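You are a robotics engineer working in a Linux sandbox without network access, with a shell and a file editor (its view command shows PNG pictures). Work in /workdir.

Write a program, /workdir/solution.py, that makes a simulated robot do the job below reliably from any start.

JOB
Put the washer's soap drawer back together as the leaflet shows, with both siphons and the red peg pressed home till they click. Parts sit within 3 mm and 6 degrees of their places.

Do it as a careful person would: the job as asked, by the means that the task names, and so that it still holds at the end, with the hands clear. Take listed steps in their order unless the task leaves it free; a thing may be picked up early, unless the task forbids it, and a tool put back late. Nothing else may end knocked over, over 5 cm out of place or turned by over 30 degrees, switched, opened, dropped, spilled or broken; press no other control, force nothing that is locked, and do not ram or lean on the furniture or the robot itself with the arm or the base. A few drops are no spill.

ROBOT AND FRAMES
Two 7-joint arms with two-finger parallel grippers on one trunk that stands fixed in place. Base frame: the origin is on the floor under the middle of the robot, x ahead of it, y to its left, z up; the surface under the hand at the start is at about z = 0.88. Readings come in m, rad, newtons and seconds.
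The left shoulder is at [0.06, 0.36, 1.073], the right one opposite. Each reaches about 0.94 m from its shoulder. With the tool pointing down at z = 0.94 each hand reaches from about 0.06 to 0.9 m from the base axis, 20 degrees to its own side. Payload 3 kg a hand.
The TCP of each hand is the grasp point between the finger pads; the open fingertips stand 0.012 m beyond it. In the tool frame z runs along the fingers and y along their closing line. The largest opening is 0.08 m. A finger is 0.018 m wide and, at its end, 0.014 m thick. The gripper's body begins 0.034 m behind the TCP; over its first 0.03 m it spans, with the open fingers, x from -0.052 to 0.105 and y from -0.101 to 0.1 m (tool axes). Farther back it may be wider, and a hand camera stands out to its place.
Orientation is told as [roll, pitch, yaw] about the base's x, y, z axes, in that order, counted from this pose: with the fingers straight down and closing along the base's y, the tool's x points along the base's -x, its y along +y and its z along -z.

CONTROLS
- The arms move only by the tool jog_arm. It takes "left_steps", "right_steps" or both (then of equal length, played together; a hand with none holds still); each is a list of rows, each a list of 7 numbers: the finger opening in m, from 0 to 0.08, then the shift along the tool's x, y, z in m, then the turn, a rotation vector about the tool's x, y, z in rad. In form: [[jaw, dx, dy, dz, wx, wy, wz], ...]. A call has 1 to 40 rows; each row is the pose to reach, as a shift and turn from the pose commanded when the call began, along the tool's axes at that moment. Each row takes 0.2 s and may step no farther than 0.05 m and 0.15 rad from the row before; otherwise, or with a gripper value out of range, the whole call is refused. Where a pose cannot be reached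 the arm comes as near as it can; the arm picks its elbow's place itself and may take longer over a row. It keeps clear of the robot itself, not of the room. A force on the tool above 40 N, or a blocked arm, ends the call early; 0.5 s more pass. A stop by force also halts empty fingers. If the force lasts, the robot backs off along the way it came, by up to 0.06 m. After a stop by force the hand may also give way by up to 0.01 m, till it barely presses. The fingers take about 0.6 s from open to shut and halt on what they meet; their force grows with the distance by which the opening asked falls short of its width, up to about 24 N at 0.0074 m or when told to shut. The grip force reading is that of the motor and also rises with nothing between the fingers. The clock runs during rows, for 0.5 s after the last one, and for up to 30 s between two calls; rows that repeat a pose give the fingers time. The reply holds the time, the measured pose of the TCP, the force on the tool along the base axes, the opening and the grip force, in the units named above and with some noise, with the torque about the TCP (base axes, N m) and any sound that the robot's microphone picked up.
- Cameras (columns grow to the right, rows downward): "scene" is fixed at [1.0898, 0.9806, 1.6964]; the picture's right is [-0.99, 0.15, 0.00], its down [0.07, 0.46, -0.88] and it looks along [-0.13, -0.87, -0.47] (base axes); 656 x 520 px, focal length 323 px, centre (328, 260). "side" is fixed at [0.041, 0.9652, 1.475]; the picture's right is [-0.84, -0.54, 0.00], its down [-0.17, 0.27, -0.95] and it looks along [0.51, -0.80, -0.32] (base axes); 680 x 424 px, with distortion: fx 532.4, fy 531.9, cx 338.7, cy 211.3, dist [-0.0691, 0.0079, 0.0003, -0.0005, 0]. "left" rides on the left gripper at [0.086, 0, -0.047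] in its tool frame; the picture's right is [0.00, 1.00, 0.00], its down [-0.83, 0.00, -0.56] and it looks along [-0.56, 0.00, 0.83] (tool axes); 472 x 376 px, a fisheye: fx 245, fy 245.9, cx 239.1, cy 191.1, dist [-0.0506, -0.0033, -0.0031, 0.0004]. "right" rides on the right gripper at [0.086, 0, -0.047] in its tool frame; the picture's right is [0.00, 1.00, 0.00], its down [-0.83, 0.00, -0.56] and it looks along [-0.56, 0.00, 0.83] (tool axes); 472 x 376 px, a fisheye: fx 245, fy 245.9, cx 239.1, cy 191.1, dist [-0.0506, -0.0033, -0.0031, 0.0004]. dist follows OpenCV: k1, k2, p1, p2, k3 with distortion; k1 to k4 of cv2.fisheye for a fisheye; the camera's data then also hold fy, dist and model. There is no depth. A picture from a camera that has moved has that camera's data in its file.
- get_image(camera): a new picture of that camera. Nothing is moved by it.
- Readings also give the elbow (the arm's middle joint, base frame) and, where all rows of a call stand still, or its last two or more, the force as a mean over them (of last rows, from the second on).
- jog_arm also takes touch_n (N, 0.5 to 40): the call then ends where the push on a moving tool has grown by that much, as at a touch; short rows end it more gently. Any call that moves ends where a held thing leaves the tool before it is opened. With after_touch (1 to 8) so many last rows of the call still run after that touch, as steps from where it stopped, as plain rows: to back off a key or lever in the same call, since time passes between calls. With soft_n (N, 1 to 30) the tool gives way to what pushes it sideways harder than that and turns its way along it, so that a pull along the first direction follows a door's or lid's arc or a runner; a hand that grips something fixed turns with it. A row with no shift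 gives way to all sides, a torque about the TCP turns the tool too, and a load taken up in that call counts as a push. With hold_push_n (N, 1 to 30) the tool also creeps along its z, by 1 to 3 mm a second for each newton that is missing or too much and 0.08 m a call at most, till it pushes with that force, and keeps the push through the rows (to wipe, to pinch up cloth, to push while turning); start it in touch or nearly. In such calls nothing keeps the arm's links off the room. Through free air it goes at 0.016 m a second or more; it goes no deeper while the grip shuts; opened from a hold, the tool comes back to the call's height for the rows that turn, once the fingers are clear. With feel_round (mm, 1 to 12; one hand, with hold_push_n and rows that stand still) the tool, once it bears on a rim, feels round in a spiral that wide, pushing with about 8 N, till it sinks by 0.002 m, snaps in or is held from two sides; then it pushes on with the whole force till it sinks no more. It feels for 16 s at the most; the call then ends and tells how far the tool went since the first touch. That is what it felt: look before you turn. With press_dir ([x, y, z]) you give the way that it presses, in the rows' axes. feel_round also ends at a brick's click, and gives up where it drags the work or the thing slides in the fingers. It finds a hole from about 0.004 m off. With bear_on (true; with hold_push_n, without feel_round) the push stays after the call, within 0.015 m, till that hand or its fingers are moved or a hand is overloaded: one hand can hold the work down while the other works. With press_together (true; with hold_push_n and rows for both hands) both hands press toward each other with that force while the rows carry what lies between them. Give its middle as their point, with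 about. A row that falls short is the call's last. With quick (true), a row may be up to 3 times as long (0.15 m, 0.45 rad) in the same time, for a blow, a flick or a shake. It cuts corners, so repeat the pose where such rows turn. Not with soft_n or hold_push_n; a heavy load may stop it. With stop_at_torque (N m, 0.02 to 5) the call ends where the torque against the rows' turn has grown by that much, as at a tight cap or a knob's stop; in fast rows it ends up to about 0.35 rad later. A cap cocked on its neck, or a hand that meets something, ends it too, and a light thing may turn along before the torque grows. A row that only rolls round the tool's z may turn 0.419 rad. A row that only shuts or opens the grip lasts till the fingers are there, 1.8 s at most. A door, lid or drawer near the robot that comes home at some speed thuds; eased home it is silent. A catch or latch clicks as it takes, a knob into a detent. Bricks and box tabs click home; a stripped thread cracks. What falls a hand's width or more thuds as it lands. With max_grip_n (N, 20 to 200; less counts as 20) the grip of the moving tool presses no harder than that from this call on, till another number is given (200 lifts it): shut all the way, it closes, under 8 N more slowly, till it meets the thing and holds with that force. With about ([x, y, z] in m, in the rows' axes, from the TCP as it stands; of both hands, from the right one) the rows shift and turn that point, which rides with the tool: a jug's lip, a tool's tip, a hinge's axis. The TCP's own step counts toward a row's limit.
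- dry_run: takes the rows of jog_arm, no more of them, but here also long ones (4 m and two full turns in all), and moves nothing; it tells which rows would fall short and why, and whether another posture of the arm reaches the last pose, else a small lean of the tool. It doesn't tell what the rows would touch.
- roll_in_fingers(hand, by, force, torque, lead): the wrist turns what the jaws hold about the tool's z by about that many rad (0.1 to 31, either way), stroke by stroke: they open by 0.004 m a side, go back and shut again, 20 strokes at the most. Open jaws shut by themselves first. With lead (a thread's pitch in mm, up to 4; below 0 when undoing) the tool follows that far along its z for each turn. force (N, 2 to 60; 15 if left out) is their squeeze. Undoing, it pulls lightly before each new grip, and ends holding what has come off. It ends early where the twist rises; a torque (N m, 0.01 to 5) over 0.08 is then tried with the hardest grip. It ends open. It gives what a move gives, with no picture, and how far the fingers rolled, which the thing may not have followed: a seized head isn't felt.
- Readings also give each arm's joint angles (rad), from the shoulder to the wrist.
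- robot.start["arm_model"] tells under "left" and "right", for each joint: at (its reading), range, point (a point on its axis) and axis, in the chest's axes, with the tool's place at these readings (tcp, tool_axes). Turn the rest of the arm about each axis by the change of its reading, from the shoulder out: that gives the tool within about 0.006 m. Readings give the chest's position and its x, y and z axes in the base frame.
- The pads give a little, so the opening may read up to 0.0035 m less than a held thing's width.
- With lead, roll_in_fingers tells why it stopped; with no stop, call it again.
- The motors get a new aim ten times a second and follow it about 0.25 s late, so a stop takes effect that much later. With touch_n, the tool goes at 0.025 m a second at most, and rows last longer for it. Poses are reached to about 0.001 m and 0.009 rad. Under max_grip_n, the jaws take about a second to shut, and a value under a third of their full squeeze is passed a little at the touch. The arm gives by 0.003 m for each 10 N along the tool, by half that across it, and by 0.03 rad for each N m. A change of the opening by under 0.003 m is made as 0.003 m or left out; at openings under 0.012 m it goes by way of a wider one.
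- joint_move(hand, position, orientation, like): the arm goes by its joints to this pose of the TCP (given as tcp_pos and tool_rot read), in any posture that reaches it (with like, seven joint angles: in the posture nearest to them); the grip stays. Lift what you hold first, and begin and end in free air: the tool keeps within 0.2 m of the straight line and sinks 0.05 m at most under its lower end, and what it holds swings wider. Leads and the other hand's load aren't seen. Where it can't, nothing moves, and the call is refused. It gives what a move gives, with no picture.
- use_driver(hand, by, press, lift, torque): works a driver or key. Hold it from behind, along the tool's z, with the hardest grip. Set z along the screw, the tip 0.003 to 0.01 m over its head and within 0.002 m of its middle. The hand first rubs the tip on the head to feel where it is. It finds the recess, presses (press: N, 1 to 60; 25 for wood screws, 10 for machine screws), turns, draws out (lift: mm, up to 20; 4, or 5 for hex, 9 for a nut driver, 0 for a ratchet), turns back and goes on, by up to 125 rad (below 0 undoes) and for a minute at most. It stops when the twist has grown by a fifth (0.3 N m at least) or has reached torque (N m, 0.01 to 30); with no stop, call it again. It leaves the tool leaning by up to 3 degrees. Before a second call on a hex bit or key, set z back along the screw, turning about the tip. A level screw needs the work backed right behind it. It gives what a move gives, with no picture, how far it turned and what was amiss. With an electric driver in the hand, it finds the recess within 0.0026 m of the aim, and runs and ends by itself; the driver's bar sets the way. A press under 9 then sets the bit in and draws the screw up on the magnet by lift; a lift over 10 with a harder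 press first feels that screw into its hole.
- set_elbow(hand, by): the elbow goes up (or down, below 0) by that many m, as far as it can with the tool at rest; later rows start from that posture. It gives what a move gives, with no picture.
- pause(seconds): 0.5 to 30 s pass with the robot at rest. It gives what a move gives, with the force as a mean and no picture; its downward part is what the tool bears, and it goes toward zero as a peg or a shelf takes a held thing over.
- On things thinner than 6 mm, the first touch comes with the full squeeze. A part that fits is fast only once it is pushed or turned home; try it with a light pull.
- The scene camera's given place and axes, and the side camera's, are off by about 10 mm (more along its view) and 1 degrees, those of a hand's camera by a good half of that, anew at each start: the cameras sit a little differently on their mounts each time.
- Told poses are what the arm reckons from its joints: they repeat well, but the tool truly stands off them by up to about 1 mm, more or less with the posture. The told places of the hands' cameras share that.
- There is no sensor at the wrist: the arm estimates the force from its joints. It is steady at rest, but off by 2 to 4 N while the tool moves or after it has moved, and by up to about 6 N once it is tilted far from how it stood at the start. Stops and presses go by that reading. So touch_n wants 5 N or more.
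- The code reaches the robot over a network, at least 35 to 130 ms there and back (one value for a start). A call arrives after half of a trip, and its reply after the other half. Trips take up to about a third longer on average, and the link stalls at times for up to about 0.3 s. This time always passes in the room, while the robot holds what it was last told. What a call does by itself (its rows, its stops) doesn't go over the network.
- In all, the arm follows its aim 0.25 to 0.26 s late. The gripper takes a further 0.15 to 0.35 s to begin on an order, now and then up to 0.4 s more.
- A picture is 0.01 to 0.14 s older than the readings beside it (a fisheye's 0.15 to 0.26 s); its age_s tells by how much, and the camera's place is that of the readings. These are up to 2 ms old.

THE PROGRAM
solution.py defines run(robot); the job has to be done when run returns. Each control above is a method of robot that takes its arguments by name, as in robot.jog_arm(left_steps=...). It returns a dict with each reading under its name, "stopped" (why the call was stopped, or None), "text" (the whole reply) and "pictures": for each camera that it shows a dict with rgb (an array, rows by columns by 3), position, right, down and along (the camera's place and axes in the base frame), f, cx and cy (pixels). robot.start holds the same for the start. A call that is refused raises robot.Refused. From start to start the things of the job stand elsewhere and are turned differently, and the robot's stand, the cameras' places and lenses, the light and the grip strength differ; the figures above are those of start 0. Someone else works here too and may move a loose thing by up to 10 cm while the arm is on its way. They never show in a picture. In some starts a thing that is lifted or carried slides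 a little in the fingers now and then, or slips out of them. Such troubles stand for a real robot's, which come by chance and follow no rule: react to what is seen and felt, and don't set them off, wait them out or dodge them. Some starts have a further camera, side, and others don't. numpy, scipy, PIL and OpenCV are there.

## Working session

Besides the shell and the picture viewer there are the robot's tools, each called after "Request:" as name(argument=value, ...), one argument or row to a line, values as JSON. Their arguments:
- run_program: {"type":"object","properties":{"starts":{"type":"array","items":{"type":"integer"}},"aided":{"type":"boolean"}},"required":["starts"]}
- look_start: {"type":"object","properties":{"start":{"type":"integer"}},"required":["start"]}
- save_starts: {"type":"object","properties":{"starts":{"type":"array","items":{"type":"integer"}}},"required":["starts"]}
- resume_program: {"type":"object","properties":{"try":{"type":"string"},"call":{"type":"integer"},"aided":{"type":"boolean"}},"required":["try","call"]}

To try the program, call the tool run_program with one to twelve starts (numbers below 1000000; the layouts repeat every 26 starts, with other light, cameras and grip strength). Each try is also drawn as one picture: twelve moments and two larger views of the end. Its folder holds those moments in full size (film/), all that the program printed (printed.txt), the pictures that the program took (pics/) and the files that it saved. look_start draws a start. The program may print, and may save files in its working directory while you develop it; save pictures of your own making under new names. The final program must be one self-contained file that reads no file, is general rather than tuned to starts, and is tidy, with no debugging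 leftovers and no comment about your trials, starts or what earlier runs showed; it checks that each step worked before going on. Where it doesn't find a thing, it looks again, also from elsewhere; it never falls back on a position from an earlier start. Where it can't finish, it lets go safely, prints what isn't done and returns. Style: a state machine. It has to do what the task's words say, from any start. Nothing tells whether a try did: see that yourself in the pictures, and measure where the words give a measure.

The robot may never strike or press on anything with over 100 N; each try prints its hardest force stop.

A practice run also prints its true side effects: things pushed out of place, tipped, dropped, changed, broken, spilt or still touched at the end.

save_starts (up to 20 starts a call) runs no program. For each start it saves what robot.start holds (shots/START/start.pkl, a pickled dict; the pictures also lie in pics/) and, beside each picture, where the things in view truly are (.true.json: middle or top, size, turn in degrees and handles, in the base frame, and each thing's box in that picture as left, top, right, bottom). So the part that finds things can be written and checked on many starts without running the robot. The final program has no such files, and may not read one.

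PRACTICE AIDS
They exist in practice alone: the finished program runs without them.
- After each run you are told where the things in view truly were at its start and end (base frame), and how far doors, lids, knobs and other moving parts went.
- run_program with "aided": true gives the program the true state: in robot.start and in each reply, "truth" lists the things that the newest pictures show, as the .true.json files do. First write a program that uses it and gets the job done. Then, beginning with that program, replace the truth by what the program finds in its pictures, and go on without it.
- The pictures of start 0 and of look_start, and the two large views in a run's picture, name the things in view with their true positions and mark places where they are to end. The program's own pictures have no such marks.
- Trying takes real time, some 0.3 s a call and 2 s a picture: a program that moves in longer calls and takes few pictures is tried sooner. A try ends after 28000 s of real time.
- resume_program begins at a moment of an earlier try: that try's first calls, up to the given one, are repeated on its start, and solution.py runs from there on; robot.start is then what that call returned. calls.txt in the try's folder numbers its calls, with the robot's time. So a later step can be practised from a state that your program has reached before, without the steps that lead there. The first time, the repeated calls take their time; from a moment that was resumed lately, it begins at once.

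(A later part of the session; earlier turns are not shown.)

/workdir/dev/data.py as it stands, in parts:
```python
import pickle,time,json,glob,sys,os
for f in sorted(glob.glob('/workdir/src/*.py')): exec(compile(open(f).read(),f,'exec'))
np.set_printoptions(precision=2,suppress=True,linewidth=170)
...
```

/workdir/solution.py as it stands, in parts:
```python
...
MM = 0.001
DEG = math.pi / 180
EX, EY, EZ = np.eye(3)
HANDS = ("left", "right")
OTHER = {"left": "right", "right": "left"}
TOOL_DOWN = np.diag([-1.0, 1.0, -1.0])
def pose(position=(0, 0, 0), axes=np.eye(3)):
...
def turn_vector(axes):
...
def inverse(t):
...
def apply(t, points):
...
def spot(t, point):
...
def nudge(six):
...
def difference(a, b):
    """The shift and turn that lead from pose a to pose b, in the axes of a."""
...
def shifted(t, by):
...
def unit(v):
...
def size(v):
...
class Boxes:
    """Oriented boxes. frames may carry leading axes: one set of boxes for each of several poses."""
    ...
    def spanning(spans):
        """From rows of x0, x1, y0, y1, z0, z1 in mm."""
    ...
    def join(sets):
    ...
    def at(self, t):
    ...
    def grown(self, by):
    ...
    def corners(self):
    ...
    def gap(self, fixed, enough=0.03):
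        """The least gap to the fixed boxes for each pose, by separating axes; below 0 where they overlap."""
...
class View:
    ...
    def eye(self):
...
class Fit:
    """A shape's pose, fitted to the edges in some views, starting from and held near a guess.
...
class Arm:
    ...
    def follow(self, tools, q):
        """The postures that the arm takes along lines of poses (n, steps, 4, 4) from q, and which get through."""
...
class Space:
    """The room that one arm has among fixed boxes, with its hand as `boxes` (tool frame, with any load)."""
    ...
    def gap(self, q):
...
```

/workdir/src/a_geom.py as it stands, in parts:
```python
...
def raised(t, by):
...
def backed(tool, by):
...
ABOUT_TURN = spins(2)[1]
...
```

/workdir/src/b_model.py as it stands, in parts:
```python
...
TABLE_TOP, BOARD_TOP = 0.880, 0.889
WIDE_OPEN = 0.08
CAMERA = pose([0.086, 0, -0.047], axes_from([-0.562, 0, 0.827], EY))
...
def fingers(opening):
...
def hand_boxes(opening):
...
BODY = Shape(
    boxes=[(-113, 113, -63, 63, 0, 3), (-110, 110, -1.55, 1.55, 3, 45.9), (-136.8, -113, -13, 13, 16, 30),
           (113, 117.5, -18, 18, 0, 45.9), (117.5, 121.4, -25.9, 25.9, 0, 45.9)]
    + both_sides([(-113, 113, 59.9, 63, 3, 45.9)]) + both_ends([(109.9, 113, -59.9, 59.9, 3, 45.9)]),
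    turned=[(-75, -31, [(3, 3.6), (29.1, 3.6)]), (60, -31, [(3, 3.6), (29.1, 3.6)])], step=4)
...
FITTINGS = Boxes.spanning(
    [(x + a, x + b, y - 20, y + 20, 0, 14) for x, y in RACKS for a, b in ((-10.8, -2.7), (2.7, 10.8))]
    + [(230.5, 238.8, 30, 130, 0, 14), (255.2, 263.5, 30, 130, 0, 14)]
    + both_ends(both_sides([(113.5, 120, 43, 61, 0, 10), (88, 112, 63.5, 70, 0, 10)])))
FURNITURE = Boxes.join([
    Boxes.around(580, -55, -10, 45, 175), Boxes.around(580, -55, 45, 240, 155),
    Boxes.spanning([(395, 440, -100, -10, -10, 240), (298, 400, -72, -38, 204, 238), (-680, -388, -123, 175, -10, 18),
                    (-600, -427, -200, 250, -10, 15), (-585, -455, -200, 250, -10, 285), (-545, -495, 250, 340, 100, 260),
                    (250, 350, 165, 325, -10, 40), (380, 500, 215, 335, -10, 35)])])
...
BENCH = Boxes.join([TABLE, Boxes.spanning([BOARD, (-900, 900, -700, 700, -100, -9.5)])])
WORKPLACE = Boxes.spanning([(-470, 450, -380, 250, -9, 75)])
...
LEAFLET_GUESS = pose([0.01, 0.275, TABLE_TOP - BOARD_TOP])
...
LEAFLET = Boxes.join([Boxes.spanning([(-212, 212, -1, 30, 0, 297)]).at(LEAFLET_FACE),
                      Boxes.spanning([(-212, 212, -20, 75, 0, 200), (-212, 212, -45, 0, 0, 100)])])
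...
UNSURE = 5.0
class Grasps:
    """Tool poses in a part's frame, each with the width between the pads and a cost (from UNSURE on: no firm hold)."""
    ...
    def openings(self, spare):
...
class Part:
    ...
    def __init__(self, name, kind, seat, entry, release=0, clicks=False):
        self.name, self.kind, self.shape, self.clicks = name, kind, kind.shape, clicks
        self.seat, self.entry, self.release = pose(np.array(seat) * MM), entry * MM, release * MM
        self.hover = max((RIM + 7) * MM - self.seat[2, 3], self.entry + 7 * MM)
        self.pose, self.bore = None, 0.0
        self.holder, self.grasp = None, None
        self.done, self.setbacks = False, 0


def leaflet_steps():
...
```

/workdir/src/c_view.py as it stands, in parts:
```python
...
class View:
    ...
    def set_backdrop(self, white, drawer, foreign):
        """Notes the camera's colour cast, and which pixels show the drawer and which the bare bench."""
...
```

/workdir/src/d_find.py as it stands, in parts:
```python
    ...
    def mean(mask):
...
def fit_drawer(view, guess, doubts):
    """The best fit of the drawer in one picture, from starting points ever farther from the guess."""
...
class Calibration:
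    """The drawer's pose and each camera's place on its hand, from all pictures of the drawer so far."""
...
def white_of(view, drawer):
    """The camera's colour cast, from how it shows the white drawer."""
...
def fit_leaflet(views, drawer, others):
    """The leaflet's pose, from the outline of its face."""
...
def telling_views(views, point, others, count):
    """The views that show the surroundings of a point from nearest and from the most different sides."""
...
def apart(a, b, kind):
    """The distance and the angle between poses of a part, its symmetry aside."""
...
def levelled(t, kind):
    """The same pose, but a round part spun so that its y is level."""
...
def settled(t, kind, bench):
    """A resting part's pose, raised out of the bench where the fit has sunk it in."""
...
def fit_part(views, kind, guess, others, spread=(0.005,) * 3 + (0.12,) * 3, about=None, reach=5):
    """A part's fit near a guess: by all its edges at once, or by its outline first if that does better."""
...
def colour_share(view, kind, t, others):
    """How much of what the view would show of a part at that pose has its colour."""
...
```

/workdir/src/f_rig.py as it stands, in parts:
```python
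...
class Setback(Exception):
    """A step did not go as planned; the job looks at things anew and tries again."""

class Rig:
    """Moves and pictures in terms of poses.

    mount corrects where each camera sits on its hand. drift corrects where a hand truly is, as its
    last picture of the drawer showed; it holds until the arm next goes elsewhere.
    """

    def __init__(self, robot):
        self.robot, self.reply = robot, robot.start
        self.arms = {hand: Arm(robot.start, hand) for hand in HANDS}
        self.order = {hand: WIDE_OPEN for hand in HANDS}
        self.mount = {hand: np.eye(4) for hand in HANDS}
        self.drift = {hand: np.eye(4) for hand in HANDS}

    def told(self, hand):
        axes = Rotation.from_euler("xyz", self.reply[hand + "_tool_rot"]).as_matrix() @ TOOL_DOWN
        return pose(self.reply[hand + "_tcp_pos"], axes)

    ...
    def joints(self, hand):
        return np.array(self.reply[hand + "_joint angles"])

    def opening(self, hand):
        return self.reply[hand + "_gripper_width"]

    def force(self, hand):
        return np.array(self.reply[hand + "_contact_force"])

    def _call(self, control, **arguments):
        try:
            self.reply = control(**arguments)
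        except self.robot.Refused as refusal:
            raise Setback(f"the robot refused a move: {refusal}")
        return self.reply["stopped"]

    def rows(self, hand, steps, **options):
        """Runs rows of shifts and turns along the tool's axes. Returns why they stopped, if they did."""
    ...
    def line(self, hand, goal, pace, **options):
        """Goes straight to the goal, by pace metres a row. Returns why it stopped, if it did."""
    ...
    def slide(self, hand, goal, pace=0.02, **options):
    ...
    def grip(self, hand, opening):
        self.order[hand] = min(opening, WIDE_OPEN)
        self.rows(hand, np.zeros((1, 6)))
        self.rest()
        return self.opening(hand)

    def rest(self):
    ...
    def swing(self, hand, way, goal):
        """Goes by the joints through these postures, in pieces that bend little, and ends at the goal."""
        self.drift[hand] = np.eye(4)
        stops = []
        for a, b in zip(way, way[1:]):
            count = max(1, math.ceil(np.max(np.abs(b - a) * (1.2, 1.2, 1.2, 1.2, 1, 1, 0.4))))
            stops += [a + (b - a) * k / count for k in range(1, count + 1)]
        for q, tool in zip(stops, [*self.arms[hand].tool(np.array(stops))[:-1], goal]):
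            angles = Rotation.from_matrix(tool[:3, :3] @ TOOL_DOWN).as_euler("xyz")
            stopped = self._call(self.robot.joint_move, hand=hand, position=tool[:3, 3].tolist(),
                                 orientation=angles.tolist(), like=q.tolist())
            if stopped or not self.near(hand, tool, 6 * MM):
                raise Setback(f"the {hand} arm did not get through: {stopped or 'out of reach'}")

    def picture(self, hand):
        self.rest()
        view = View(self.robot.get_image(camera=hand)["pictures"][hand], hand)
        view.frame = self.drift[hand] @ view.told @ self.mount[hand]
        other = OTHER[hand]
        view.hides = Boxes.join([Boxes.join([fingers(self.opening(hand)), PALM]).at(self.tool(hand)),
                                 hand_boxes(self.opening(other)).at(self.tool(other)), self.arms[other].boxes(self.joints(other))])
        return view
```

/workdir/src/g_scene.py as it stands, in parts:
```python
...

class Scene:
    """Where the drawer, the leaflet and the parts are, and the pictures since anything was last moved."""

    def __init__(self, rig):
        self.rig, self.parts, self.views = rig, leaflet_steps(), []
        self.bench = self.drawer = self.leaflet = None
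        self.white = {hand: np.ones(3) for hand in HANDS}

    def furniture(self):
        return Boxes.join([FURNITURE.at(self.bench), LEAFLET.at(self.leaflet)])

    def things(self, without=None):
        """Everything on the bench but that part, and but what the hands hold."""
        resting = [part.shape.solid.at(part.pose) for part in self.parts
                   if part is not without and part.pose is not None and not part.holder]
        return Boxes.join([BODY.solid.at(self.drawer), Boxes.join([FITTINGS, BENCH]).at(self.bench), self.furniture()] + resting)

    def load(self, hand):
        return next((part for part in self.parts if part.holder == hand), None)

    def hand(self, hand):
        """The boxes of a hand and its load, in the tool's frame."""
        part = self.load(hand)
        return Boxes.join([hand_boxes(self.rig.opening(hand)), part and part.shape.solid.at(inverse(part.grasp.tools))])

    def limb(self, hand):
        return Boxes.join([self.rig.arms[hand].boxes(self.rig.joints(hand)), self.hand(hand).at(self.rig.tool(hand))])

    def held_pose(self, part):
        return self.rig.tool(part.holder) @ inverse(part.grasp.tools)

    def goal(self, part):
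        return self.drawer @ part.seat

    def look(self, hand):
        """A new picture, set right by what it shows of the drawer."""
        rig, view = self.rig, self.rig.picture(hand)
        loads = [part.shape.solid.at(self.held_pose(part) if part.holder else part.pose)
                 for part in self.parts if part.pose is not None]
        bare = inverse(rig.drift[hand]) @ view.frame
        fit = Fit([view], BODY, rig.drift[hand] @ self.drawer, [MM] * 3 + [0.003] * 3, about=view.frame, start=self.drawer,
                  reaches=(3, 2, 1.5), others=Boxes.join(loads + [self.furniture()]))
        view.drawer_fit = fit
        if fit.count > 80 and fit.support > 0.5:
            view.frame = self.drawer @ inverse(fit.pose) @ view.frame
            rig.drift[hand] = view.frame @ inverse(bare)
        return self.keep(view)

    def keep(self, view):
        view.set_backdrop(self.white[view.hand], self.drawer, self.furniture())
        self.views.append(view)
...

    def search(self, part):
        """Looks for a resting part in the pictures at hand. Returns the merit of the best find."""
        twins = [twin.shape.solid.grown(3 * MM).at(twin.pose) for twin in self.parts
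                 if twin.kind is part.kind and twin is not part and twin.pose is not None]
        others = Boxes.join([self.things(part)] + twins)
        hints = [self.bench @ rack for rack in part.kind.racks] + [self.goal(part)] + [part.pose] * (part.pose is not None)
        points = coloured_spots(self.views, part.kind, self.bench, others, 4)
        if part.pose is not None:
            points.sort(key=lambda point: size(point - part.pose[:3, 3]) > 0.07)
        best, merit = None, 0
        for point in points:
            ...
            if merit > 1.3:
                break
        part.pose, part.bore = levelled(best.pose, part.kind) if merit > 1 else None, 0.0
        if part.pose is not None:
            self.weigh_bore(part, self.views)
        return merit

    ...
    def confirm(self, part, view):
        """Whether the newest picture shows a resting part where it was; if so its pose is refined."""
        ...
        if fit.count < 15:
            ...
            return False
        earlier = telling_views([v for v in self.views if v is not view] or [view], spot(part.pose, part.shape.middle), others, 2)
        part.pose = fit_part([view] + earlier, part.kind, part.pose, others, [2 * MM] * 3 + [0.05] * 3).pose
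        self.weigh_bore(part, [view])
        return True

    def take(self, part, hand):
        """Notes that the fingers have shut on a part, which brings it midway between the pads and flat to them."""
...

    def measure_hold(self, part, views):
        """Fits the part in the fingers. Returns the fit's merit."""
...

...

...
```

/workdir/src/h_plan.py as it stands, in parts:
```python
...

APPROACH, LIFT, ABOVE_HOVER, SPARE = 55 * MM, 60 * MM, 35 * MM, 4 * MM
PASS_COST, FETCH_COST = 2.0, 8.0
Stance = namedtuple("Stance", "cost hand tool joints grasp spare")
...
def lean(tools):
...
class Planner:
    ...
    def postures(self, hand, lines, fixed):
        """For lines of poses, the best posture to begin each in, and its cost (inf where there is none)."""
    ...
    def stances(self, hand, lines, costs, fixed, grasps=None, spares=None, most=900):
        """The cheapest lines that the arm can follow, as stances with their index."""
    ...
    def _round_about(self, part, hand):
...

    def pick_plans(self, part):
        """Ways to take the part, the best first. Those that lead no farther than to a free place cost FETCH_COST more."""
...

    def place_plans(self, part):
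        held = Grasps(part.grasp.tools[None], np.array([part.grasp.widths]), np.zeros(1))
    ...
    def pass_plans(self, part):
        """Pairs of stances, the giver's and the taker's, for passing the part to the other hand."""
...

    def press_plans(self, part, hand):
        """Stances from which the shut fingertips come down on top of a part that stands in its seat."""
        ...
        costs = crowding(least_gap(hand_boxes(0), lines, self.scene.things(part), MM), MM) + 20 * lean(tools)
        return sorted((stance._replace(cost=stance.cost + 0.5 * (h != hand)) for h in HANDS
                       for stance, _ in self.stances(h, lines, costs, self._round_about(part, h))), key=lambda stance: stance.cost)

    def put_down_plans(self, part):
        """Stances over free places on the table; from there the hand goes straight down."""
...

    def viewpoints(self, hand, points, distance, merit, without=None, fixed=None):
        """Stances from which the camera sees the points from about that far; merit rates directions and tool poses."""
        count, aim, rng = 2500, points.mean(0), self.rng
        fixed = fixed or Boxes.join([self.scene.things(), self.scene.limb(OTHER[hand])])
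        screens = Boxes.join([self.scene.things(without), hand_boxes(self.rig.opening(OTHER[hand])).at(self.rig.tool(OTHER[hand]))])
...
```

```bash
cd /workdir && cat > src/i_move.py <<'E'


# ---------------------------------------------------------------------------
# Taking the hands from place to place
# ---------------------------------------------------------------------------

SIDE = {"left": 1, "right": -1}
TOUCH = 8


def from_above(ways, least):
    return -4 * np.maximum(least - ways[:, 2], 0)


class Mover:
    def __init__(self, rig, scene, planner):
        self.rig, self.scene, self.planner = rig, scene, planner
        self.homes = {}
        for hand in HANDS:
            tool = pose((0.40, 0.44 * SIDE[hand], 1.3), TOOL_DOWN)
            joints = planner.postures(hand, tool[None, None], Boxes.join([]))[0][0]
            self.homes[hand] = Stance(0, hand, tool, joints, None, None)
            planner.parked[hand] = Boxes.join([rig.arms[hand].boxes(joints), hand_boxes(WIDE_OPEN).at(tool)])

    def surroundings(self, hand):
        return Boxes.join([self.scene.things(), self.scene.limb(OTHER[hand])])

    def go(self, stances, tries=6):
        """Takes the first of the stances that a free way leads to, and keeps high on the way. Returns it, or None."""
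        for stance in stances[:tries]:
            hand, boxes = stance.hand, self.scene.hand(stance.hand)
            lowest = boxes.at(np.array([self.rig.tool(hand), stance.tool])).corners()[..., 2].min()
            floor = Boxes.spanning([(250, 1500, -1000, 1000, 0, min(lowest, BOARD_TOP + 0.09) / MM - 15)])
            way = Space(self.rig.arms[hand], boxes, Boxes.join([self.surroundings(hand), floor])).way(self.rig.joints(hand), stance.joints)
            if way is not None and self.rig.swing(hand, way, stance.tool):
                return stance
        return None

    def park(self, hand):
        if not self.rig.near(hand, self.homes[hand].tool, 0.01) and not self.go([self.homes[hand]]):
            raise Setback(f"there is no free way to park the {hand} arm")

    def withdraw(self, hand):
        """Takes a hand that is in among things out by the straight way with the most room."""
        tool, boxes, fixed = self.rig.tool(hand), self.scene.hand(hand), self.surroundings(hand)
        if boxes.at(tool).gap(fixed) > 12 * MM:
            return
        ways = unit(np.array([EZ, EZ - tool[:3, 2], -tool[:3, 2]]))
        lines = shifted(tool, ways[:, None] * np.array([4, 10, 20, 35, 60])[:, None] * MM)
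        through = self.rig.arms[hand].follow(lines, np.tile(self.rig.joints(hand), (len(ways), 1)))[1]
        gaps = boxes.at(lines).gap(fixed, 0.012)
        self.rig.line(hand, lines[np.argmax(gaps.min(1) + 0.2 * gaps.mean(1) + 0.005 * through), -1], 4 * MM, touch_n=15)

    def look_at(self, hand, points, distance, merit, without=None):
        """A picture of the points from a place that merit rates well, or None if the hand gets to none."""
        if self.go(self.planner.viewpoints(hand, points, distance, merit, without)):
            return self.scene.look(hand)
        return None

    def look_round(self, points, distance, count, liking=None, without=None):
        """Pictures of the points from different sides, by the hand that is nearer or else by the other."""
        aim, ways = points.mean(0), []

        def merit(directions, _):
            news = np.min([size(directions - way) for way in ways] + [np.full(len(directions), 0.9)], 0)
            return 2.5 * news + from_above(directions, 0.7) + (liking(directions) if liking else 0)

        for hand in sorted(HANDS, key=lambda h: -SIDE[h] * aim[1]):
            if len(ways) < count and not self.scene.load(hand):
                self.park(OTHER[hand])
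                self.rig.grip(hand, WIDE_OPEN)
                while len(ways) < count:
                    view = self.look_at(hand, points, distance, merit, without)
                    if view is None:
                        break
                    ways.append(unit(view.eye - aim))
E
cat > src/j_job.py <<'E'


# ---------------------------------------------------------------------------
# The job, as a state machine: each state does one step, checks it, and returns the next state
# ---------------------------------------------------------------------------

def cloud(middle, halves):
    return middle + np.array(list(itertools.product((-1, 1), repeat=3))) * halves


class Job:
    MOST_SETBACKS = 9

    def __init__(self, robot):
        self.rig = Rig(robot)
        self.scene = Scene(self.rig)
        self.planner = Planner(self.rig, self.scene)
        self.mover = Mover(self.rig, self.scene, self.planner)
        self.calibration, self.part, self.helper = None, None, None
        self.setbacks, self.moves, self.checks = 0, 0, 0

    def run(self):
        state = self.find_drawer
        while state:
            try:
                state = state()
            except Setback as setback:
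                print(f"{self.part.name if self.part else 'looking round'}: {setback}")
                self.setbacks += 1
                state = self.recover if self.setbacks < 40 else None
        self.finish()

    # Getting to know the bench

    def find_drawer(self):
        rig, scene, views = self.rig, self.scene, []
        for hand in HANDS:
            rig.slide(hand, raised(rig.tool(hand), 1.28 - rig.tool(hand)[2, 3]), 0.04)
        shift = self.planner.rng.normal(size=3) * (0.05, 0.04, 0) * min(self.setbacks, 1)
        for hand in HANDS:
            self.mover.park(OTHER[hand])
            tool = pose(shift + (0.55, 0.2 * SIDE[hand], 1.26), TOOL_DOWN)
            found = self.planner.stances(hand, tool[None, None], np.zeros(1), scene.things())
            if self.mover.go([stance for stance, _ in found]):
                views.append(rig.picture(hand))
        fits = find_drawer(views) if views else []
        if not any(fit.support > 0.55 for fit in fits):
            raise Setback("the drawer is not to be seen")
        self.calibration = Calibration(max(fits, key=lambda fit: fit.support).pose)
        for view, fit in zip(views, fits):
            if fit.support > 0.5:
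                self.calibration.add(view, fit)
        scene.views = views
        scene.place_drawer(self.calibration.drawer, sure=False)
        return self.calibrate

    def calibrate(self):
        rig, scene, calibration = self.rig, self.scene, self.calibration
        for hand in HANDS:
            self.mover.park(OTHER[hand])
            turns, misses = [], 0

            def merit(ways, tools):
                news = [size(turn_vector(tools[:, :3, :3] @ axes.T)) for axes in turns] + [np.full(len(tools), 1.1)]
                return 2 * np.min(news, 0) + 2 * from_above(ways, 0.8)

            while len(turns) < 5 and misses < 4:
                rig.mount.update(calibration.mounts)
                view = fit = None
                if self.mover.go(self.planner.viewpoints(hand, apply(scene.drawer, cloud(0.05 * EZ, (0.1, 0.06, 0))), 0.22, merit)):
                    view = rig.picture(hand)
                    fit = fit_drawer(view, calibration.drawer, [5 * MM, 11 * MM, 18 * MM])
                if fit is None or fit.support < 0.6:
                    misses += 1
                    continue
                if fit_drawer(view, fit.pose @ ABOUT_TURN, []).support > fit.support + 0.02 and not scene.sure:
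                    raise Setback("the drawer lies the other way round")
                calibration.add(view, fit)
                scene.place_drawer(calibration.drawer, sure=True)
                scene.views.append(view)
                turns.append(rig.tool(hand)[:3, :3])
            if len(turns) < 3:
                raise Setback(f"the {hand} camera does not show the drawer well")
        rig.mount.update(calibration.mounts)
        scene.settle_views()
        return self.survey

    def survey(self):
        """Looks over the bench, and wider if something is still missing."""
        scene = self.scene
        near = [(-0.23, 0.03), (0.23, 0.03)] + [(0, 0.03)] * (not scene.views)
        for places in (near, [(0, -0.22), (0, 0.13), (-0.3, -0.2), (0.3, -0.2), (-0.35, 0.1), (0.35, 0.1)]):
            for x, y in places:
                self.mover.look_round(apply(scene.bench, cloud((x, y, 0.03), (0.08, 0.07, 0))), 0.23, 3 if places is near else 2)
            scene.search_all()
            if all(part.pose is not None for part in scene.parts if part is self.part or not self.part):
                break
        scene.unknown = None
        return self.choose

    # One part after the other

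    def choose(self):
        waiting = [part for part in self.scene.parts if not part.done and part.setbacks < self.MOST_SETBACKS]
        self.part, self.moves = waiting[0] if waiting else None, 0
        return self.inspect if waiting else self.check_all

    def inspect(self):
        part, scene = self.part, self.scene
        if part.pose is not None:
            axis = part.pose[:3, 2]
            self.mover.look_round(apply(part.pose, part.shape.filling[:12]), 0.12 + part.shape.radius, 2,
                                  (lambda ways: 2 * np.abs(ways @ axis)) if part.kind.bored else None, part)
            scene.search(part)
        if part.pose is None:
            part.setbacks += 1
            scene.views = []
            return self.survey
        return self.pick

    def pick(self):
        part, rig = self.part, self.rig
        plans = self.planner.pick_plans(part)
        if not plans:
            raise Setback("there is no room for a hand to take it")
        plans = [plan for plan in plans if plan.hand == plans[0].hand]
        hand = plans[0].hand
        self.mover.park(OTHER[hand])
        rig.grip(hand, max(plan.grasp.openings(plan.spare) for plan in plans[:3]))
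        plan = self.mover.go(plans)
        if plan is None:
            raise Setback("no free way leads to it")
        self.close_on(plan)
        rig.slide(hand, raised(rig.tool(hand), 16 * MM), 3 * MM, touch_n=20)
        rig.slide(hand, raised(rig.tool(hand), LIFT - 16 * MM), 8 * MM)
        return self.hold

    def close_on(self, plan):
        """From its stance, a hand closes in on the part, looking as it goes, and grips it."""
        part, rig, scene, hand, grasp = self.part, self.rig, self.scene, plan.hand, plan.grasp
        opening, axis = grasp.openings(plan.spare), part.pose[:3, 2]
        rig.grip(hand, opening)
        for back in (None, 18 * MM):
            if back:
                rig.slide(hand, backed(part.pose @ grasp.tools, back), 5 * MM, touch_n=TOUCH)
            if not scene.confirm(part, scene.look(hand)) or part.pose[:3, 2] @ axis < 0:
                raise Setback("it does not lie as it seemed to")
        goal = part.pose @ grasp.tools
        rig.slide(hand, backed(goal, 16 * MM), 2 * MM, touch_n=TOUCH)
        rig.line(hand, goal, 2 * MM, touch_n=TOUCH)
        if not rig.near(hand, goal, 3 * MM):
            raise Setback("the fingers met something on the way in")
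        width = rig.grip(hand, 0)
        if not (12 * MM < width if grasp.costs >= UNSURE else abs(width + 0.8 * MM - grasp.widths) < 2.2 * MM + 0.03 * width):
            rig.grip(hand, opening)
            raise Setback(f"the fingers shut to {width / MM:.1f} mm instead of {grasp.widths / MM:.1f} mm")
        scene.take(part, hand, grasp)

    def check_hold(self, *hands):
        """Looks at how the part sits in the fingers."""
        part = self.part
        if not self.scene.holds(part) or self.scene.measure_hold(part, [self.scene.look(hand) for hand in hands]) < 0.8:
            raise Setback("it is not in the fingers as it should be")

    def hold(self):
        """With the part in a hand: to its seat if this hold allows that, else to the other hand, else onto the table."""
        part = self.part
        self.moves += 1
        if part.grasp.costs >= UNSURE or self.moves > 5 or part.setbacks >= self.MOST_SETBACKS:
            return self.put_down
        self.check_hold(part.holder)
        self.mover.park(OTHER[part.holder])
        stance = self.mover.go(self.planner.place_plans(part))
        if stance is None:
            return self.hand_over
        part.grasp = Grasps(stance.grasp.tools, part.grasp.widths, part.grasp.costs)
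        return self.insert

    def hand_over(self):
        part, rig, mover = self.part, self.rig, self.mover
        giver, taker = part.holder, OTHER[part.holder]
        for giving, taking in itertools.islice(self.planner.pass_plans(part), 8):
            rig.grip(taker, taking.grasp.openings(taking.spare))
            if mover.go([giving]) and mover.go([taking]):
                break
        else:
            return self.put_down
        self.check_hold(giver)
        opening = part.grasp.openings(SPARE)
        self.close_on(taking)
        rig.grip(giver, opening)
        rig.slide(giver, backed(rig.tool(giver), APPROACH), 5 * MM)
        return self.hold

    def put_down(self):
        part, rig, scene = self.part, self.rig, self.scene
        hand = part.holder
        self.mover.park(OTHER[hand])
        if self.mover.go(self.planner.put_down_plans(part)) is None:
            raise Setback("there is no free place to put it down")
        start = rig.tool(hand)
        rig.slide(hand, raised(start, 20 * MM - LIFT), 5 * MM, touch_n=TOUCH)
        rig.line(hand, raised(start, -LIFT - 2 * MM), 1.2 * MM, touch_n=TOUCH)
        rig.grip(hand, rig.opening(hand) + 20 * MM)
        scene.let_go(part)
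        rig.slide(hand, raised(rig.tool(hand), LIFT), 5 * MM)
        part.setbacks += 1
        return self.choose

    def over_seat(self, height):
        return raised(self.scene.goal(self.part), height) @ self.part.grasp.tools

    def insert(self):
        part, rig, scene = self.part, self.rig, self.scene
        hand = part.holder
        self.check_hold(hand)
        rig.slide(hand, self.over_seat(part.hover), 5 * MM, touch_n=TOUCH)
        self.helper = OTHER[hand] if self.mover.go(self.planner.watch_plans(part)) else None
        for attempt in range(5):
            self.aim()
            rig.line(hand, self.over_seat(part.entry + 3 * MM), 2.5 * MM, touch_n=TOUCH)
            if rig.near(hand, self.over_seat(part.entry + 3 * MM), 1.5 * MM):
                rig.line(hand, self.over_seat(part.release), 1.5 * MM, touch_n=TOUCH)
            if rig.near(hand, self.over_seat(part.release), 2.5 * MM):
                break
            rig.slide(hand, raised(rig.tool(hand), self.over_seat(part.hover)[2, 3] - rig.tool(hand)[2, 3]), 3 * MM)
        else:
            raise Setback("it does not go into its place")
        rig.grip(hand, part.grasp.openings(SPARE))
        scene.let_go(part)
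        rig.slide(hand, backed(rig.tool(hand), APPROACH), 4 * MM)
        return self.press if part.clicks else self.verify

    def aim(self):
        """Brings the part right over its seat, by what both hands' cameras show."""
        part, rig = self.part, self.rig
        for _ in range(3):
            self.check_hold(*filter(None, (part.holder, self.helper)))
            near = rig.near(part.holder, self.over_seat(part.hover), 1.5 * MM)
            rig.slide(part.holder, self.over_seat(part.hover), 2 * MM)
            if near:
                break

    def press(self):
        part, rig, scene = self.part, self.rig, self.scene
        plans = self.planner.press_plans(part)
        hand = plans[0].hand if plans else HANDS[0]
        self.mover.park(OTHER[hand])
        rig.grip(hand, 0)
        stance = self.mover.go([plan for plan in plans if plan.hand == hand])
        if stance is None:
            raise Setback("no hand gets over it to press it")
        scene.look(hand)
        home = raised(stance.tool, -APPROACH)
        rig.slide(hand, raised(home, 14 * MM), 4 * MM, touch_n=TOUCH)
        rig.heard_click = False
        rig.line(hand, raised(home, -12 * MM), 0.8 * MM, touch_n=28)
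        part.clicked = part.clicked or rig.heard_click
        rig.slide(hand, raised(rig.tool(hand), APPROACH), 5 * MM)
        self.helper = None
        return self.verify

    def verify(self):
        part, scene = self.part, self.scene
        part.pose = scene.goal(part)
        self.mover.look_round(apply(part.pose, part.shape.points[np.argsort(part.shape.points[:, 2])[-12:]]), 0.17, 2, None, part)
        if not scene.seated(part):
            raise Setback("it does not sit in its place")
        if part.clicks and not part.clicked:
            print("no click")
        part.done = True
        return self.choose

    def check_all(self):
        return None

    def recover(self):
        part, scene = self.part, self.scene
        if part and part.holder and not scene.holds(part):
            self.rig.grip(part.holder, 0.03)
            scene.let_go(part)
        for hand in sorted(HANDS, key=lambda hand: scene.load(hand) is not None):
            self.mover.withdraw(hand)
        if not scene.white:
            scene.bench = None
            return self.find_drawer
        if part is None:
            return self.survey
        part.setbacks += 1
        scene.views = []
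        return self.hold if part.holder else self.choose

    def finish(self):
        for hand in HANDS:
            try:
                self.mover.withdraw(hand)
                self.mover.park(hand)
            except Setback as setback:
                print(setback)
        missing = [part.name for part in self.scene.parts if not part.done]
        print("Not done: " + ", ".join(missing) if missing else "The drawer is together.")


def run(robot):
    Job(robot).run()
E
python - <<'E'
p='/workdir/src/g_scene.py'; s=open(p).read()
a=s.index("class Scene:"); b=s.index("    def load(self, hand):")
s=s[:a]+'''class Scene:
    """Where the drawer, the leaflet and the parts are, and the pictures since anything was last moved.

    unknown covers what has not been looked at yet; the hands keep out of it.
    """

    UNSEEN = Boxes.spanning([(250, 1500, -1500, 1500, 0, 1200)])

    def __init__(self, rig):
        self.rig, self.parts, self.views = rig, leaflet_steps(), []
        self.bench = self.drawer = self.leaflet = self.unknown = None
        self.white, self.sure = {}, False

    def place_drawer(self, drawer, sure):
        """Notes the drawer's pose. Unless it is sure, the bench may yet lie the other way round."""
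        self.bench, self.drawer, self.leaflet, self.sure = drawer, drawer, drawer @ LEAFLET_GUESS, sure
        around = Boxes.join([WORKPLACE, FURNITURE, LEAFLET.grown(30 * MM).at(LEAFLET_GUESS)])
        self.unknown = Boxes.join([around.at(drawer), None if sure else around.at(drawer @ ABOUT_TURN)])

    def settle_views(self):
        """Once the cameras are known: sets the first pictures right, and takes the colour casts and the leaflet from them."""
        for view in self.views:
            view.frame = view.told @ self.rig.mount[view.hand]
            self.register(view, np.eye(4))
        self.white = {hand: np.median([white_of(view, self.drawer) for view in self.views if view.hand == hand], 0) for hand in HANDS}
        leaflet, support = fit_leaflet(self.views, self.drawer, Boxes.join([BODY.solid, FURNITURE]).at(self.drawer))
        if support > 0.3:
            self.leaflet, self.unknown = leaflet, WORKPLACE.at(self.bench)
        for view in self.views:
            view.set_backdrop(self.white[view.hand], self.drawer, self.furniture())

    def furniture(self):
        return Boxes.join([FURNITURE.at(self.bench), LEAFLET.at(self.leaflet)])

    def things(self, without=None):
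        """Everything on the bench but that part, and but what the hands hold."""
        if self.bench is None:
            return self.UNSEEN
        resting = [part.shape.solid.at(part.pose) for part in self.parts
                   if part is not without and part.pose is not None and not part.holder]
        return Boxes.join([BODY.solid.at(self.drawer), Boxes.join([FITTINGS, BENCH]).at(self.bench), self.furniture()] + resting)

'''+s[b:]
a=s.index("    def look(self, hand):"); b=s.index("    def search(self, part):")
s=s[:a]+'''    def holds(self, part):
        """Whether the fingers still stand as far apart as when they took the part."""
        opening = self.rig.opening(part.holder)
        return opening > max(0.4 * part.grasp.widths - 2 * MM, 1 * MM)

    def register(self, view, drift):
        """Moves a view's frame so that it shows the drawer where that is, if it shows enough of it."""
        loads = [part.shape.solid.at(self.held_pose(part) if part.holder else part.pose)
                 for part in self.parts if part.pose is not None]
        fit = Fit([view], BODY, drift @ self.drawer, [MM] * 3 + [0.003] * 3, about=view.frame, start=self.drawer,
                  reaches=(3, 2, 1.5), others=Boxes.join(loads + [self.furniture()]))
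        view.drawer_fit = fit
        if fit.count > 80 and fit.support > 0.5:
            view.frame = self.drawer @ inverse(fit.pose) @ view.frame

    def look(self, hand):
        """A new picture; what it shows of the drawer also tells where the hand truly is."""
        rig, view = self.rig, self.rig.picture(hand)
        self.register(view, rig.drift[hand])
        rig.drift[hand] = view.frame @ inverse(view.told @ rig.mount[hand])
        view.set_backdrop(self.white[hand], self.drawer, self.furniture())
        if not any(part.holder for part in self.parts):
            self.views.append(view)
        return view

    def search_all(self):
        """Looks for every loose part, the plain colours last as they are the hardest to tell."""
        for part in sorted(self.parts, key=lambda part: (part.kind.colour == "grey", part.kind.colour == "black")):
            if not part.done:
                self.search(part)

'''+s[b:]
s=s.replace("levelled(best.pose, part.kind) if merit > 1 else None","settled(best.pose, part.kind, self.bench) if merit > 1 else None")
s=s.replace('''        earlier = telling_views([v for v in self.views if v is not view] or [view], spot(part.pose, part.shape.middle), others, 2)
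        part.pose = fit_part([view] + earlier, part.kind, part.pose, others, [2 * MM] * 3 + [0.05] * 3).pose
''','''        earlier = [other for other in self.views if other is not view]
        if earlier:
            earlier = telling_views(earlier, spot(part.pose, part.shape.middle), others, 2)
            fit = fit_part([view] + earlier, part.kind, fit.pose, others, [2 * MM] * 3 + [0.05] * 3)
        part.pose = fit.pose
''')
a=s.index("    def take(self, part, hand):"); b=s.index("    def measure_hold")
s=s[:a]+'''    def take(self, part, hand, planned):
        """Notes that the fingers have shut on a part, which brings it midway between the pads and flat to them."""
        off = difference(planned.tools, inverse(part.pose) @ self.rig.tool(hand)) * (1, 0, 1, 0, 1, 0)
        part.holder, part.grasp = hand, Grasps(planned.tools @ nudge(off), planned.widths, planned.costs)
        part.pose, self.views = self.held_pose(part), []

    def let_go(self, part):
        part.pose = self.held_pose(part)
        part.holder, part.grasp, self.views = None, None, []

    def seated(self, part):
        """Whether the pictures show the part in its seat."""
        goal, others = self.goal(part), self.things(part)
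        fit = fit_part(self.views, part.kind, goal, others, (2 * MM,) * 3 + (0.04,) * 3)
        share = np.mean([colour_share(view, part.kind, fit.pose, others) for view in self.views])
        distance, angle = apart(fit.pose, goal, part.kind)
        part.pose = fit.pose
        return fit.support + share > 1 and distance < 2.5 * MM and angle < 5 * DEG

'''+s[b:]
open(p,'w').write(s)

p='/workdir/src/f_rig.py'; s=open(p).read()
s=s.replace('''        self.drift = {hand: np.eye(4) for hand in HANDS}
''','''        self.drift = {hand: np.eye(4) for hand in HANDS}
        self.heard_click = False
''',1)
s=s.replace('''            raise Setback(f"the robot refused a move: {refusal}")
        return self.reply["stopped"]''','''            raise Refusal(f"the robot refused a move: {refusal}")
        self.heard_click |= "click" in self.reply["text"]
        return self.reply["stopped"]''')
s=s.replace('''class Rig:''','''class Refusal(Setback):
    pass


class Rig:''')
s=s.replace('''        self.order[hand] = min(opening, WIDE_OPEN)
        self.rows(hand, np.zeros((1, 6)))
        self.rest()
''','''        if abs(self.order[hand] - min(opening, WIDE_OPEN)) > 0.1 * MM:
            self.order[hand] = min(opening, WIDE_OPEN)
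            self.rows(hand, np.zeros((1, 6)))
            self.rest()
''')
s=s.replace('''        """Goes by the joints through these postures, in pieces that bend little, and ends at the goal."""''','''        """Goes by the joints through these postures to the goal, in pieces that bend little. False if refused."""''')
s=s.replace('''            stopped = self._call(self.robot.joint_move, hand=hand, position=tool[:3, 3].tolist(),
                                 orientation=angles.tolist(), like=q.tolist())
            if stopped or not self.near(hand, tool, 6 * MM):
                raise Setback(f"the {hand} arm did not get through: {stopped or 'out of reach'}")
''','''            try:
                stopped = self._call(self.robot.joint_move, hand=hand, position=tool[:3, 3].tolist(),
                                     orientation=angles.tolist(), like=q.tolist())
            except Refusal:
                return False
            if stopped or not self.near(hand, tool, 6 * MM):
                raise Setback(f"the {hand} arm did not get through: {stopped or 'out of reach'}")
        return True
''')
open(p,'w').write(s)

p='/workdir/src/b_model.py'; s=open(p).read()
s=s.replace("self.done, self.setbacks = False, 0","self.clicked, self.done, self.setbacks = False, False, 0")
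open(p,'w').write(s)

p='/workdir/src/h_plan.py'; s=open(p).read()
s=s.replace("def press_plans(self, part, hand):","def press_plans(self, part):")
s=s.replace('''        return sorted((stance._replace(cost=stance.cost + 0.5 * (h != hand)) for h in HANDS
                       for stance, _ in self.stances(h, lines, costs, self._round_about(part, h))), key=lambda stance: stance.cost)''',
'''        return sorted((stance._replace(cost=stance.cost + 0.1 * size(stance.joints - self.rig.joints(hand))) for hand in HANDS
                       for stance, _ in self.stances(hand, lines, costs, self._round_about(part, hand))), key=lambda stance: stance.cost)''')
s=s.replace('''    def viewpoints(self''','''    def watch_plans(self, part):
        """Stances from which the free hand's camera sees the part over its seat, across the view of the holding hand's."""
        holder, scene, rig = part.holder, self.scene, self.rig
        tool, limb = rig.tool(holder), scene.limb(holder)
        low = raised(tool, part.release - part.hover)
        fixed = Boxes.join([scene.things(), scene.unknown, limb.grown(15 * MM), limb.at(pose((part.release - part.hover) * EZ)),
                            scene.hand(holder).grown(10 * MM).at(backed(low, APPROACH))])
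        points = apply(scene.held_pose(part), part.shape.filling[:20])
        own = unit((spot(tool, CAMERA[:3, 3]) - points.mean(0)) * (1, 1, 0))
        return self.viewpoints(OTHER[holder], points, 0.17, lambda ways, _: -2.5 * np.abs(ways @ own) - 2 * np.abs(ways[:, 2] - 0.5),
                               fixed=fixed)

    def viewpoints(self''')
s=s.replace("fixed = fixed or Boxes.join([self.scene.things(), self.scene.limb(OTHER[hand])])","fixed = fixed or Boxes.join([self.scene.things(), self.scene.unknown, self.scene.limb(OTHER[hand])])")
s=s.replace("APPROACH, LIFT, ABOVE_HOVER, SPARE = 55 * MM, 60 * MM","APPROACH, LIFT, ABOVE_HOVER, SPARE = 55 * MM, 60 * MM")
open(p,'w').write(s)
p='/workdir/src/i_move.py'; s=open(p).read()
s=s.replace("return Boxes.join([self.scene.things(), self.scene.limb(OTHER[hand])])","return Boxes.join([self.scene.things(), self.scene.unknown, self.scene.limb(OTHER[hand])])")
open(p,'w').write(s)
E
cat > dev/tail.py <<'E'


# ======================= development logging (not in the final file) =======================
import pickle, time, traceback
np.set_printoptions(precision=1, suppress=True, linewidth=200)
class _L:
    f=None; calls=0; pics=[]; truth={}; job=None; t0=0; ev=[]; hist=[]
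def _log(*a):
    print(f'[{_L.calls}]',*a,file=_L.f); _L.f.flush()
def _d(a,b):
    d=difference(a,b); return f'{d[:3]*1e3} {d[3:]/DEG}'
def _note(r):
    t=r.get('truth')
    for x in (t if isinstance(t,list) else (t or {}).get('things',[])): 
        _L.truth.setdefault(x['name'],[]); _L.truth[x['name']]=[y for y in _L.truth[x['name']] if y['call']==_L.calls]+[dict(x,call=_L.calls)]
def _err(part):
    if part.pose is None: return 'none'
    ts=_L.truth.get('divider' if 'divider' in part.name else part.name)
    if not ts: return ''
    c=spot(part.pose,(part.shape.points.min(0)+part.shape.points.max(0))/2); t=min(ts,key=lambda t:size(c-t['centre']))
    return f"err {(c-t['centre'])*1e3} tilt {math.acos(np.clip(part.pose[2,2],-1,1))/DEG:.0f}/{t['tilt']}"+('' if t['call']==_L.calls else ' (old)')
def _wrap(cls,name,after=None,before=None):
    f=getattr(cls,name)
    def g(self,*a,**k):
        t=time.process_time(); b=before(self,*a,**k) if before else None; r=f(self,*a,**k)
        if after: after(self,r,b,time.process_time()-t,*a,**k)
        return r
    g.__name__=name; setattr(cls,name,g)
class _Robot:
    def __init__(s,r): s._r=r; s.start=r.start; s.Refused=r.Refused; _note(r.start)
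    def __getattr__(s,n):
        f=getattr(s._r,n)
        def g(**k):
            _L.calls+=1
            try: r=f(**k)
            except s.Refused as e: _log('REFUSED',n,str(e)[:200]); raise
            _note(r)
            extra={a:b for a,b in r.items() if not a.startswith(('left_','right_','chest')) and a not in('stopped','text','clock','pictures','truth')}
            if n=='jog_arm':
                h='left' if 'left_steps' in k else 'right'; rows=k[h+'_steps']
                _log('   jog',h[0],len(rows),np.array(rows[-1][:4])*1e3,{a:b for a,b in k.items() if 'steps' not in a} or '','F',np.array(r[h+'_contact_force']),'w%.1f'%(r[h+'_gripper_width']*1e3),'z%.1f'%((r[h+'_tcp_pos'][2]-BOARD_TOP)*1e3),r['stopped'] or '',extra or '')
            elif n!='get_image' and (r['stopped'] or extra): _log('  ',n,r['stopped'],extra)
            elif n=='joint_move':
                e=np.abs(np.array(r[k['hand']+'_joint angles'])-k['like']).max()
                if e>.15: _log('   joint_move posture off %.2f'%e)
            return r
        return g
def _ev(kind,part,views):
    _L.ev.append(dict(call=_L.calls,kind=kind,name=part.name,pose=part.pose,views=[(v.call,v.hand,v.frame) for v in views]))
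def _pic(self,v,b,t,hand): v.call=_L.calls; _L.pics.append(v)
_wrap(Rig,'picture',_pic)
_wrap(Scene,'look',lambda s,v,b,t,h:_log('  look',h[0],'n%d s%.2f'%(v.drawer_fit.count,v.drawer_fit.support),'drift',_d(s.rig.told(h),s.rig.tool(h))))
_wrap(Scene,'search',lambda s,r,b,t,p:(_log('  search',p.name,'merit %.2f bore %.0f'%(r,p.bore),_err(p),'t%.0f'%t),_ev('search',p,s.views)))
_wrap(Scene,'confirm',lambda s,r,b,t,p,v:(_log('  confirm',r,_d(b,p.pose),'bore %.0f'%p.bore,_err(p)),_ev('confirm',p,[v])),lambda s,p,v:p.pose)
_wrap(Scene,'measure_hold',lambda s,r,b,t,p,v:(_log('  hold merit %.2f'%r,len(v),'shift',_d(np.eye(4),inverse(p.grasp.tools)@b),'bore %.0f'%p.bore,_err(p)),_ev('hold',p,v)),lambda s,p,v:p.grasp.tools)
_wrap(Scene,'seated',lambda s,r,b,t,p:(_log('  seated',r,_d(s.goal(p),p.pose),_err(p)),_ev('seated',p,s.views)))
def _st(x): return f'{x.hand[0]} c{x.cost:.1f} lean{math.acos(min(1,1-lean(x.tool)))/DEG:.0f}'+(f' w{x.grasp.widths*1e3:.0f} at{x.grasp.tools[:3,3]*1e3}' if x.grasp is not None else '')
for _n in ('pick_plans','place_plans','press_plans','put_down_plans','watch_plans'):
    _wrap(Planner,_n,lambda s,r,b,t,p,_n=_n:_log('  '+_n,len(r),_st(r[0]) if r else '','t%.0f'%t))
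_wrap(Mover,'go',lambda s,r,b,t,st,**k:(r is None or t>3 or r is not st[0]) and _log('  go',len(st),r and _st(r),'t%.0f'%t))
def _state(name):
    f=getattr(Job,name)
    def g(self):
        _log('STATE',name,self.part.name if self.part else '','clock %.0f cpu %.0f wall %.0f'%(self.rig.reply['clock'],time.process_time(),time.time()-_L.t0))
        _L.hist.append((_L.calls,name,self.part and self.part.name))
        S=self.scene; _L.snaps[_L.calls,name]=pickle.dumps(dict(parts=[(p.pose,p.bore,p.holder,p.grasp and (p.grasp.tools,p.grasp.widths,p.grasp.costs),p.clicked,p.done) for p in S.parts],part=self.part and S.parts.index(self.part),
            scene=(S.bench,S.drawer,S.leaflet,S.white),rig=(self.rig.order,self.rig.mount,self.rig.drift),reply={k:v for k,v in self.rig.reply.items() if k!='pictures'}))
        try: return f(self)
        except Setback as e: _log('SETBACK',e); raise
    g.__name__=name; setattr(Job,name,g)
_L.snaps={}
for _n in STATES: _state(_n)
def run(robot):
    _L.f=open('log.txt','w'); _L.t0=time.time(); job=_L.job=Job(_Robot(robot))
    try: HOOK(job)
    except Exception: traceback.print_exc(limit=-3); _log(traceback.format_exc())
    v=_L.pics[0] if _L.pics else None
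    pickle.dump(dict(ev=_L.ev,snaps=_L.snaps,hist=_L.hist,start={k:v for k,v in robot.start.items() if k!='pictures'},pics=[(v.call,v.hand,v.frame,v.told,v.hides.frames,v.hides.halves) for v in _L.pics]),open('log.pkl','wb'))
    print('calls',_L.calls,'pics',len(_L.pics),'clock %.0f cpu %.0f wall %.0f'%(job.rig.reply['clock'],time.process_time(),time.time()-_L.t0))
E
cat > build.py <<'E'
"""python build.py [final | hook file]"""
import glob,sys,re
src=''.join(open(f).read() for f in sorted(glob.glob('/workdir/src/*.py')))
if sys.argv[1:]!=['final']:
    job=src[src.index('class Job:'):]
    states=sorted(set(re.findall(r'self\.(\w+)\b(?!\()',job))&set(re.findall(r'def (\w+)\(self\):',job)))+['finish']
    hook=open(sys.argv[1]).read() if sys.argv[1:] else 'def HOOK(job): job.run()\n'
    src+=f'\nSTATES={states}\n'+open('/workdir/dev/tail.py').read()+hook
open('/workdir/solution.py','w').write(src); compile(src,'s','exec'); print(len(src.splitlines()),'lines')
E
cat > dev/h_short.py <<'E'
def HOOK(job):
    job.MOST_SETBACKS=2; job.run()
E
python build.py dev/h_short.py; grep ^STATES solution.py; python -m pyflakes solution.py 2>&1 | head
```

```text
2114 lines
STATES=['calibrate', 'check_all', 'choose', 'find_drawer', 'hand_over', 'hold', 'insert', 'inspect', 'pick', 'press', 'put_down', 'recover', 'survey', 'verify', 'finish']
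python3.13: No module named pyflakes
```

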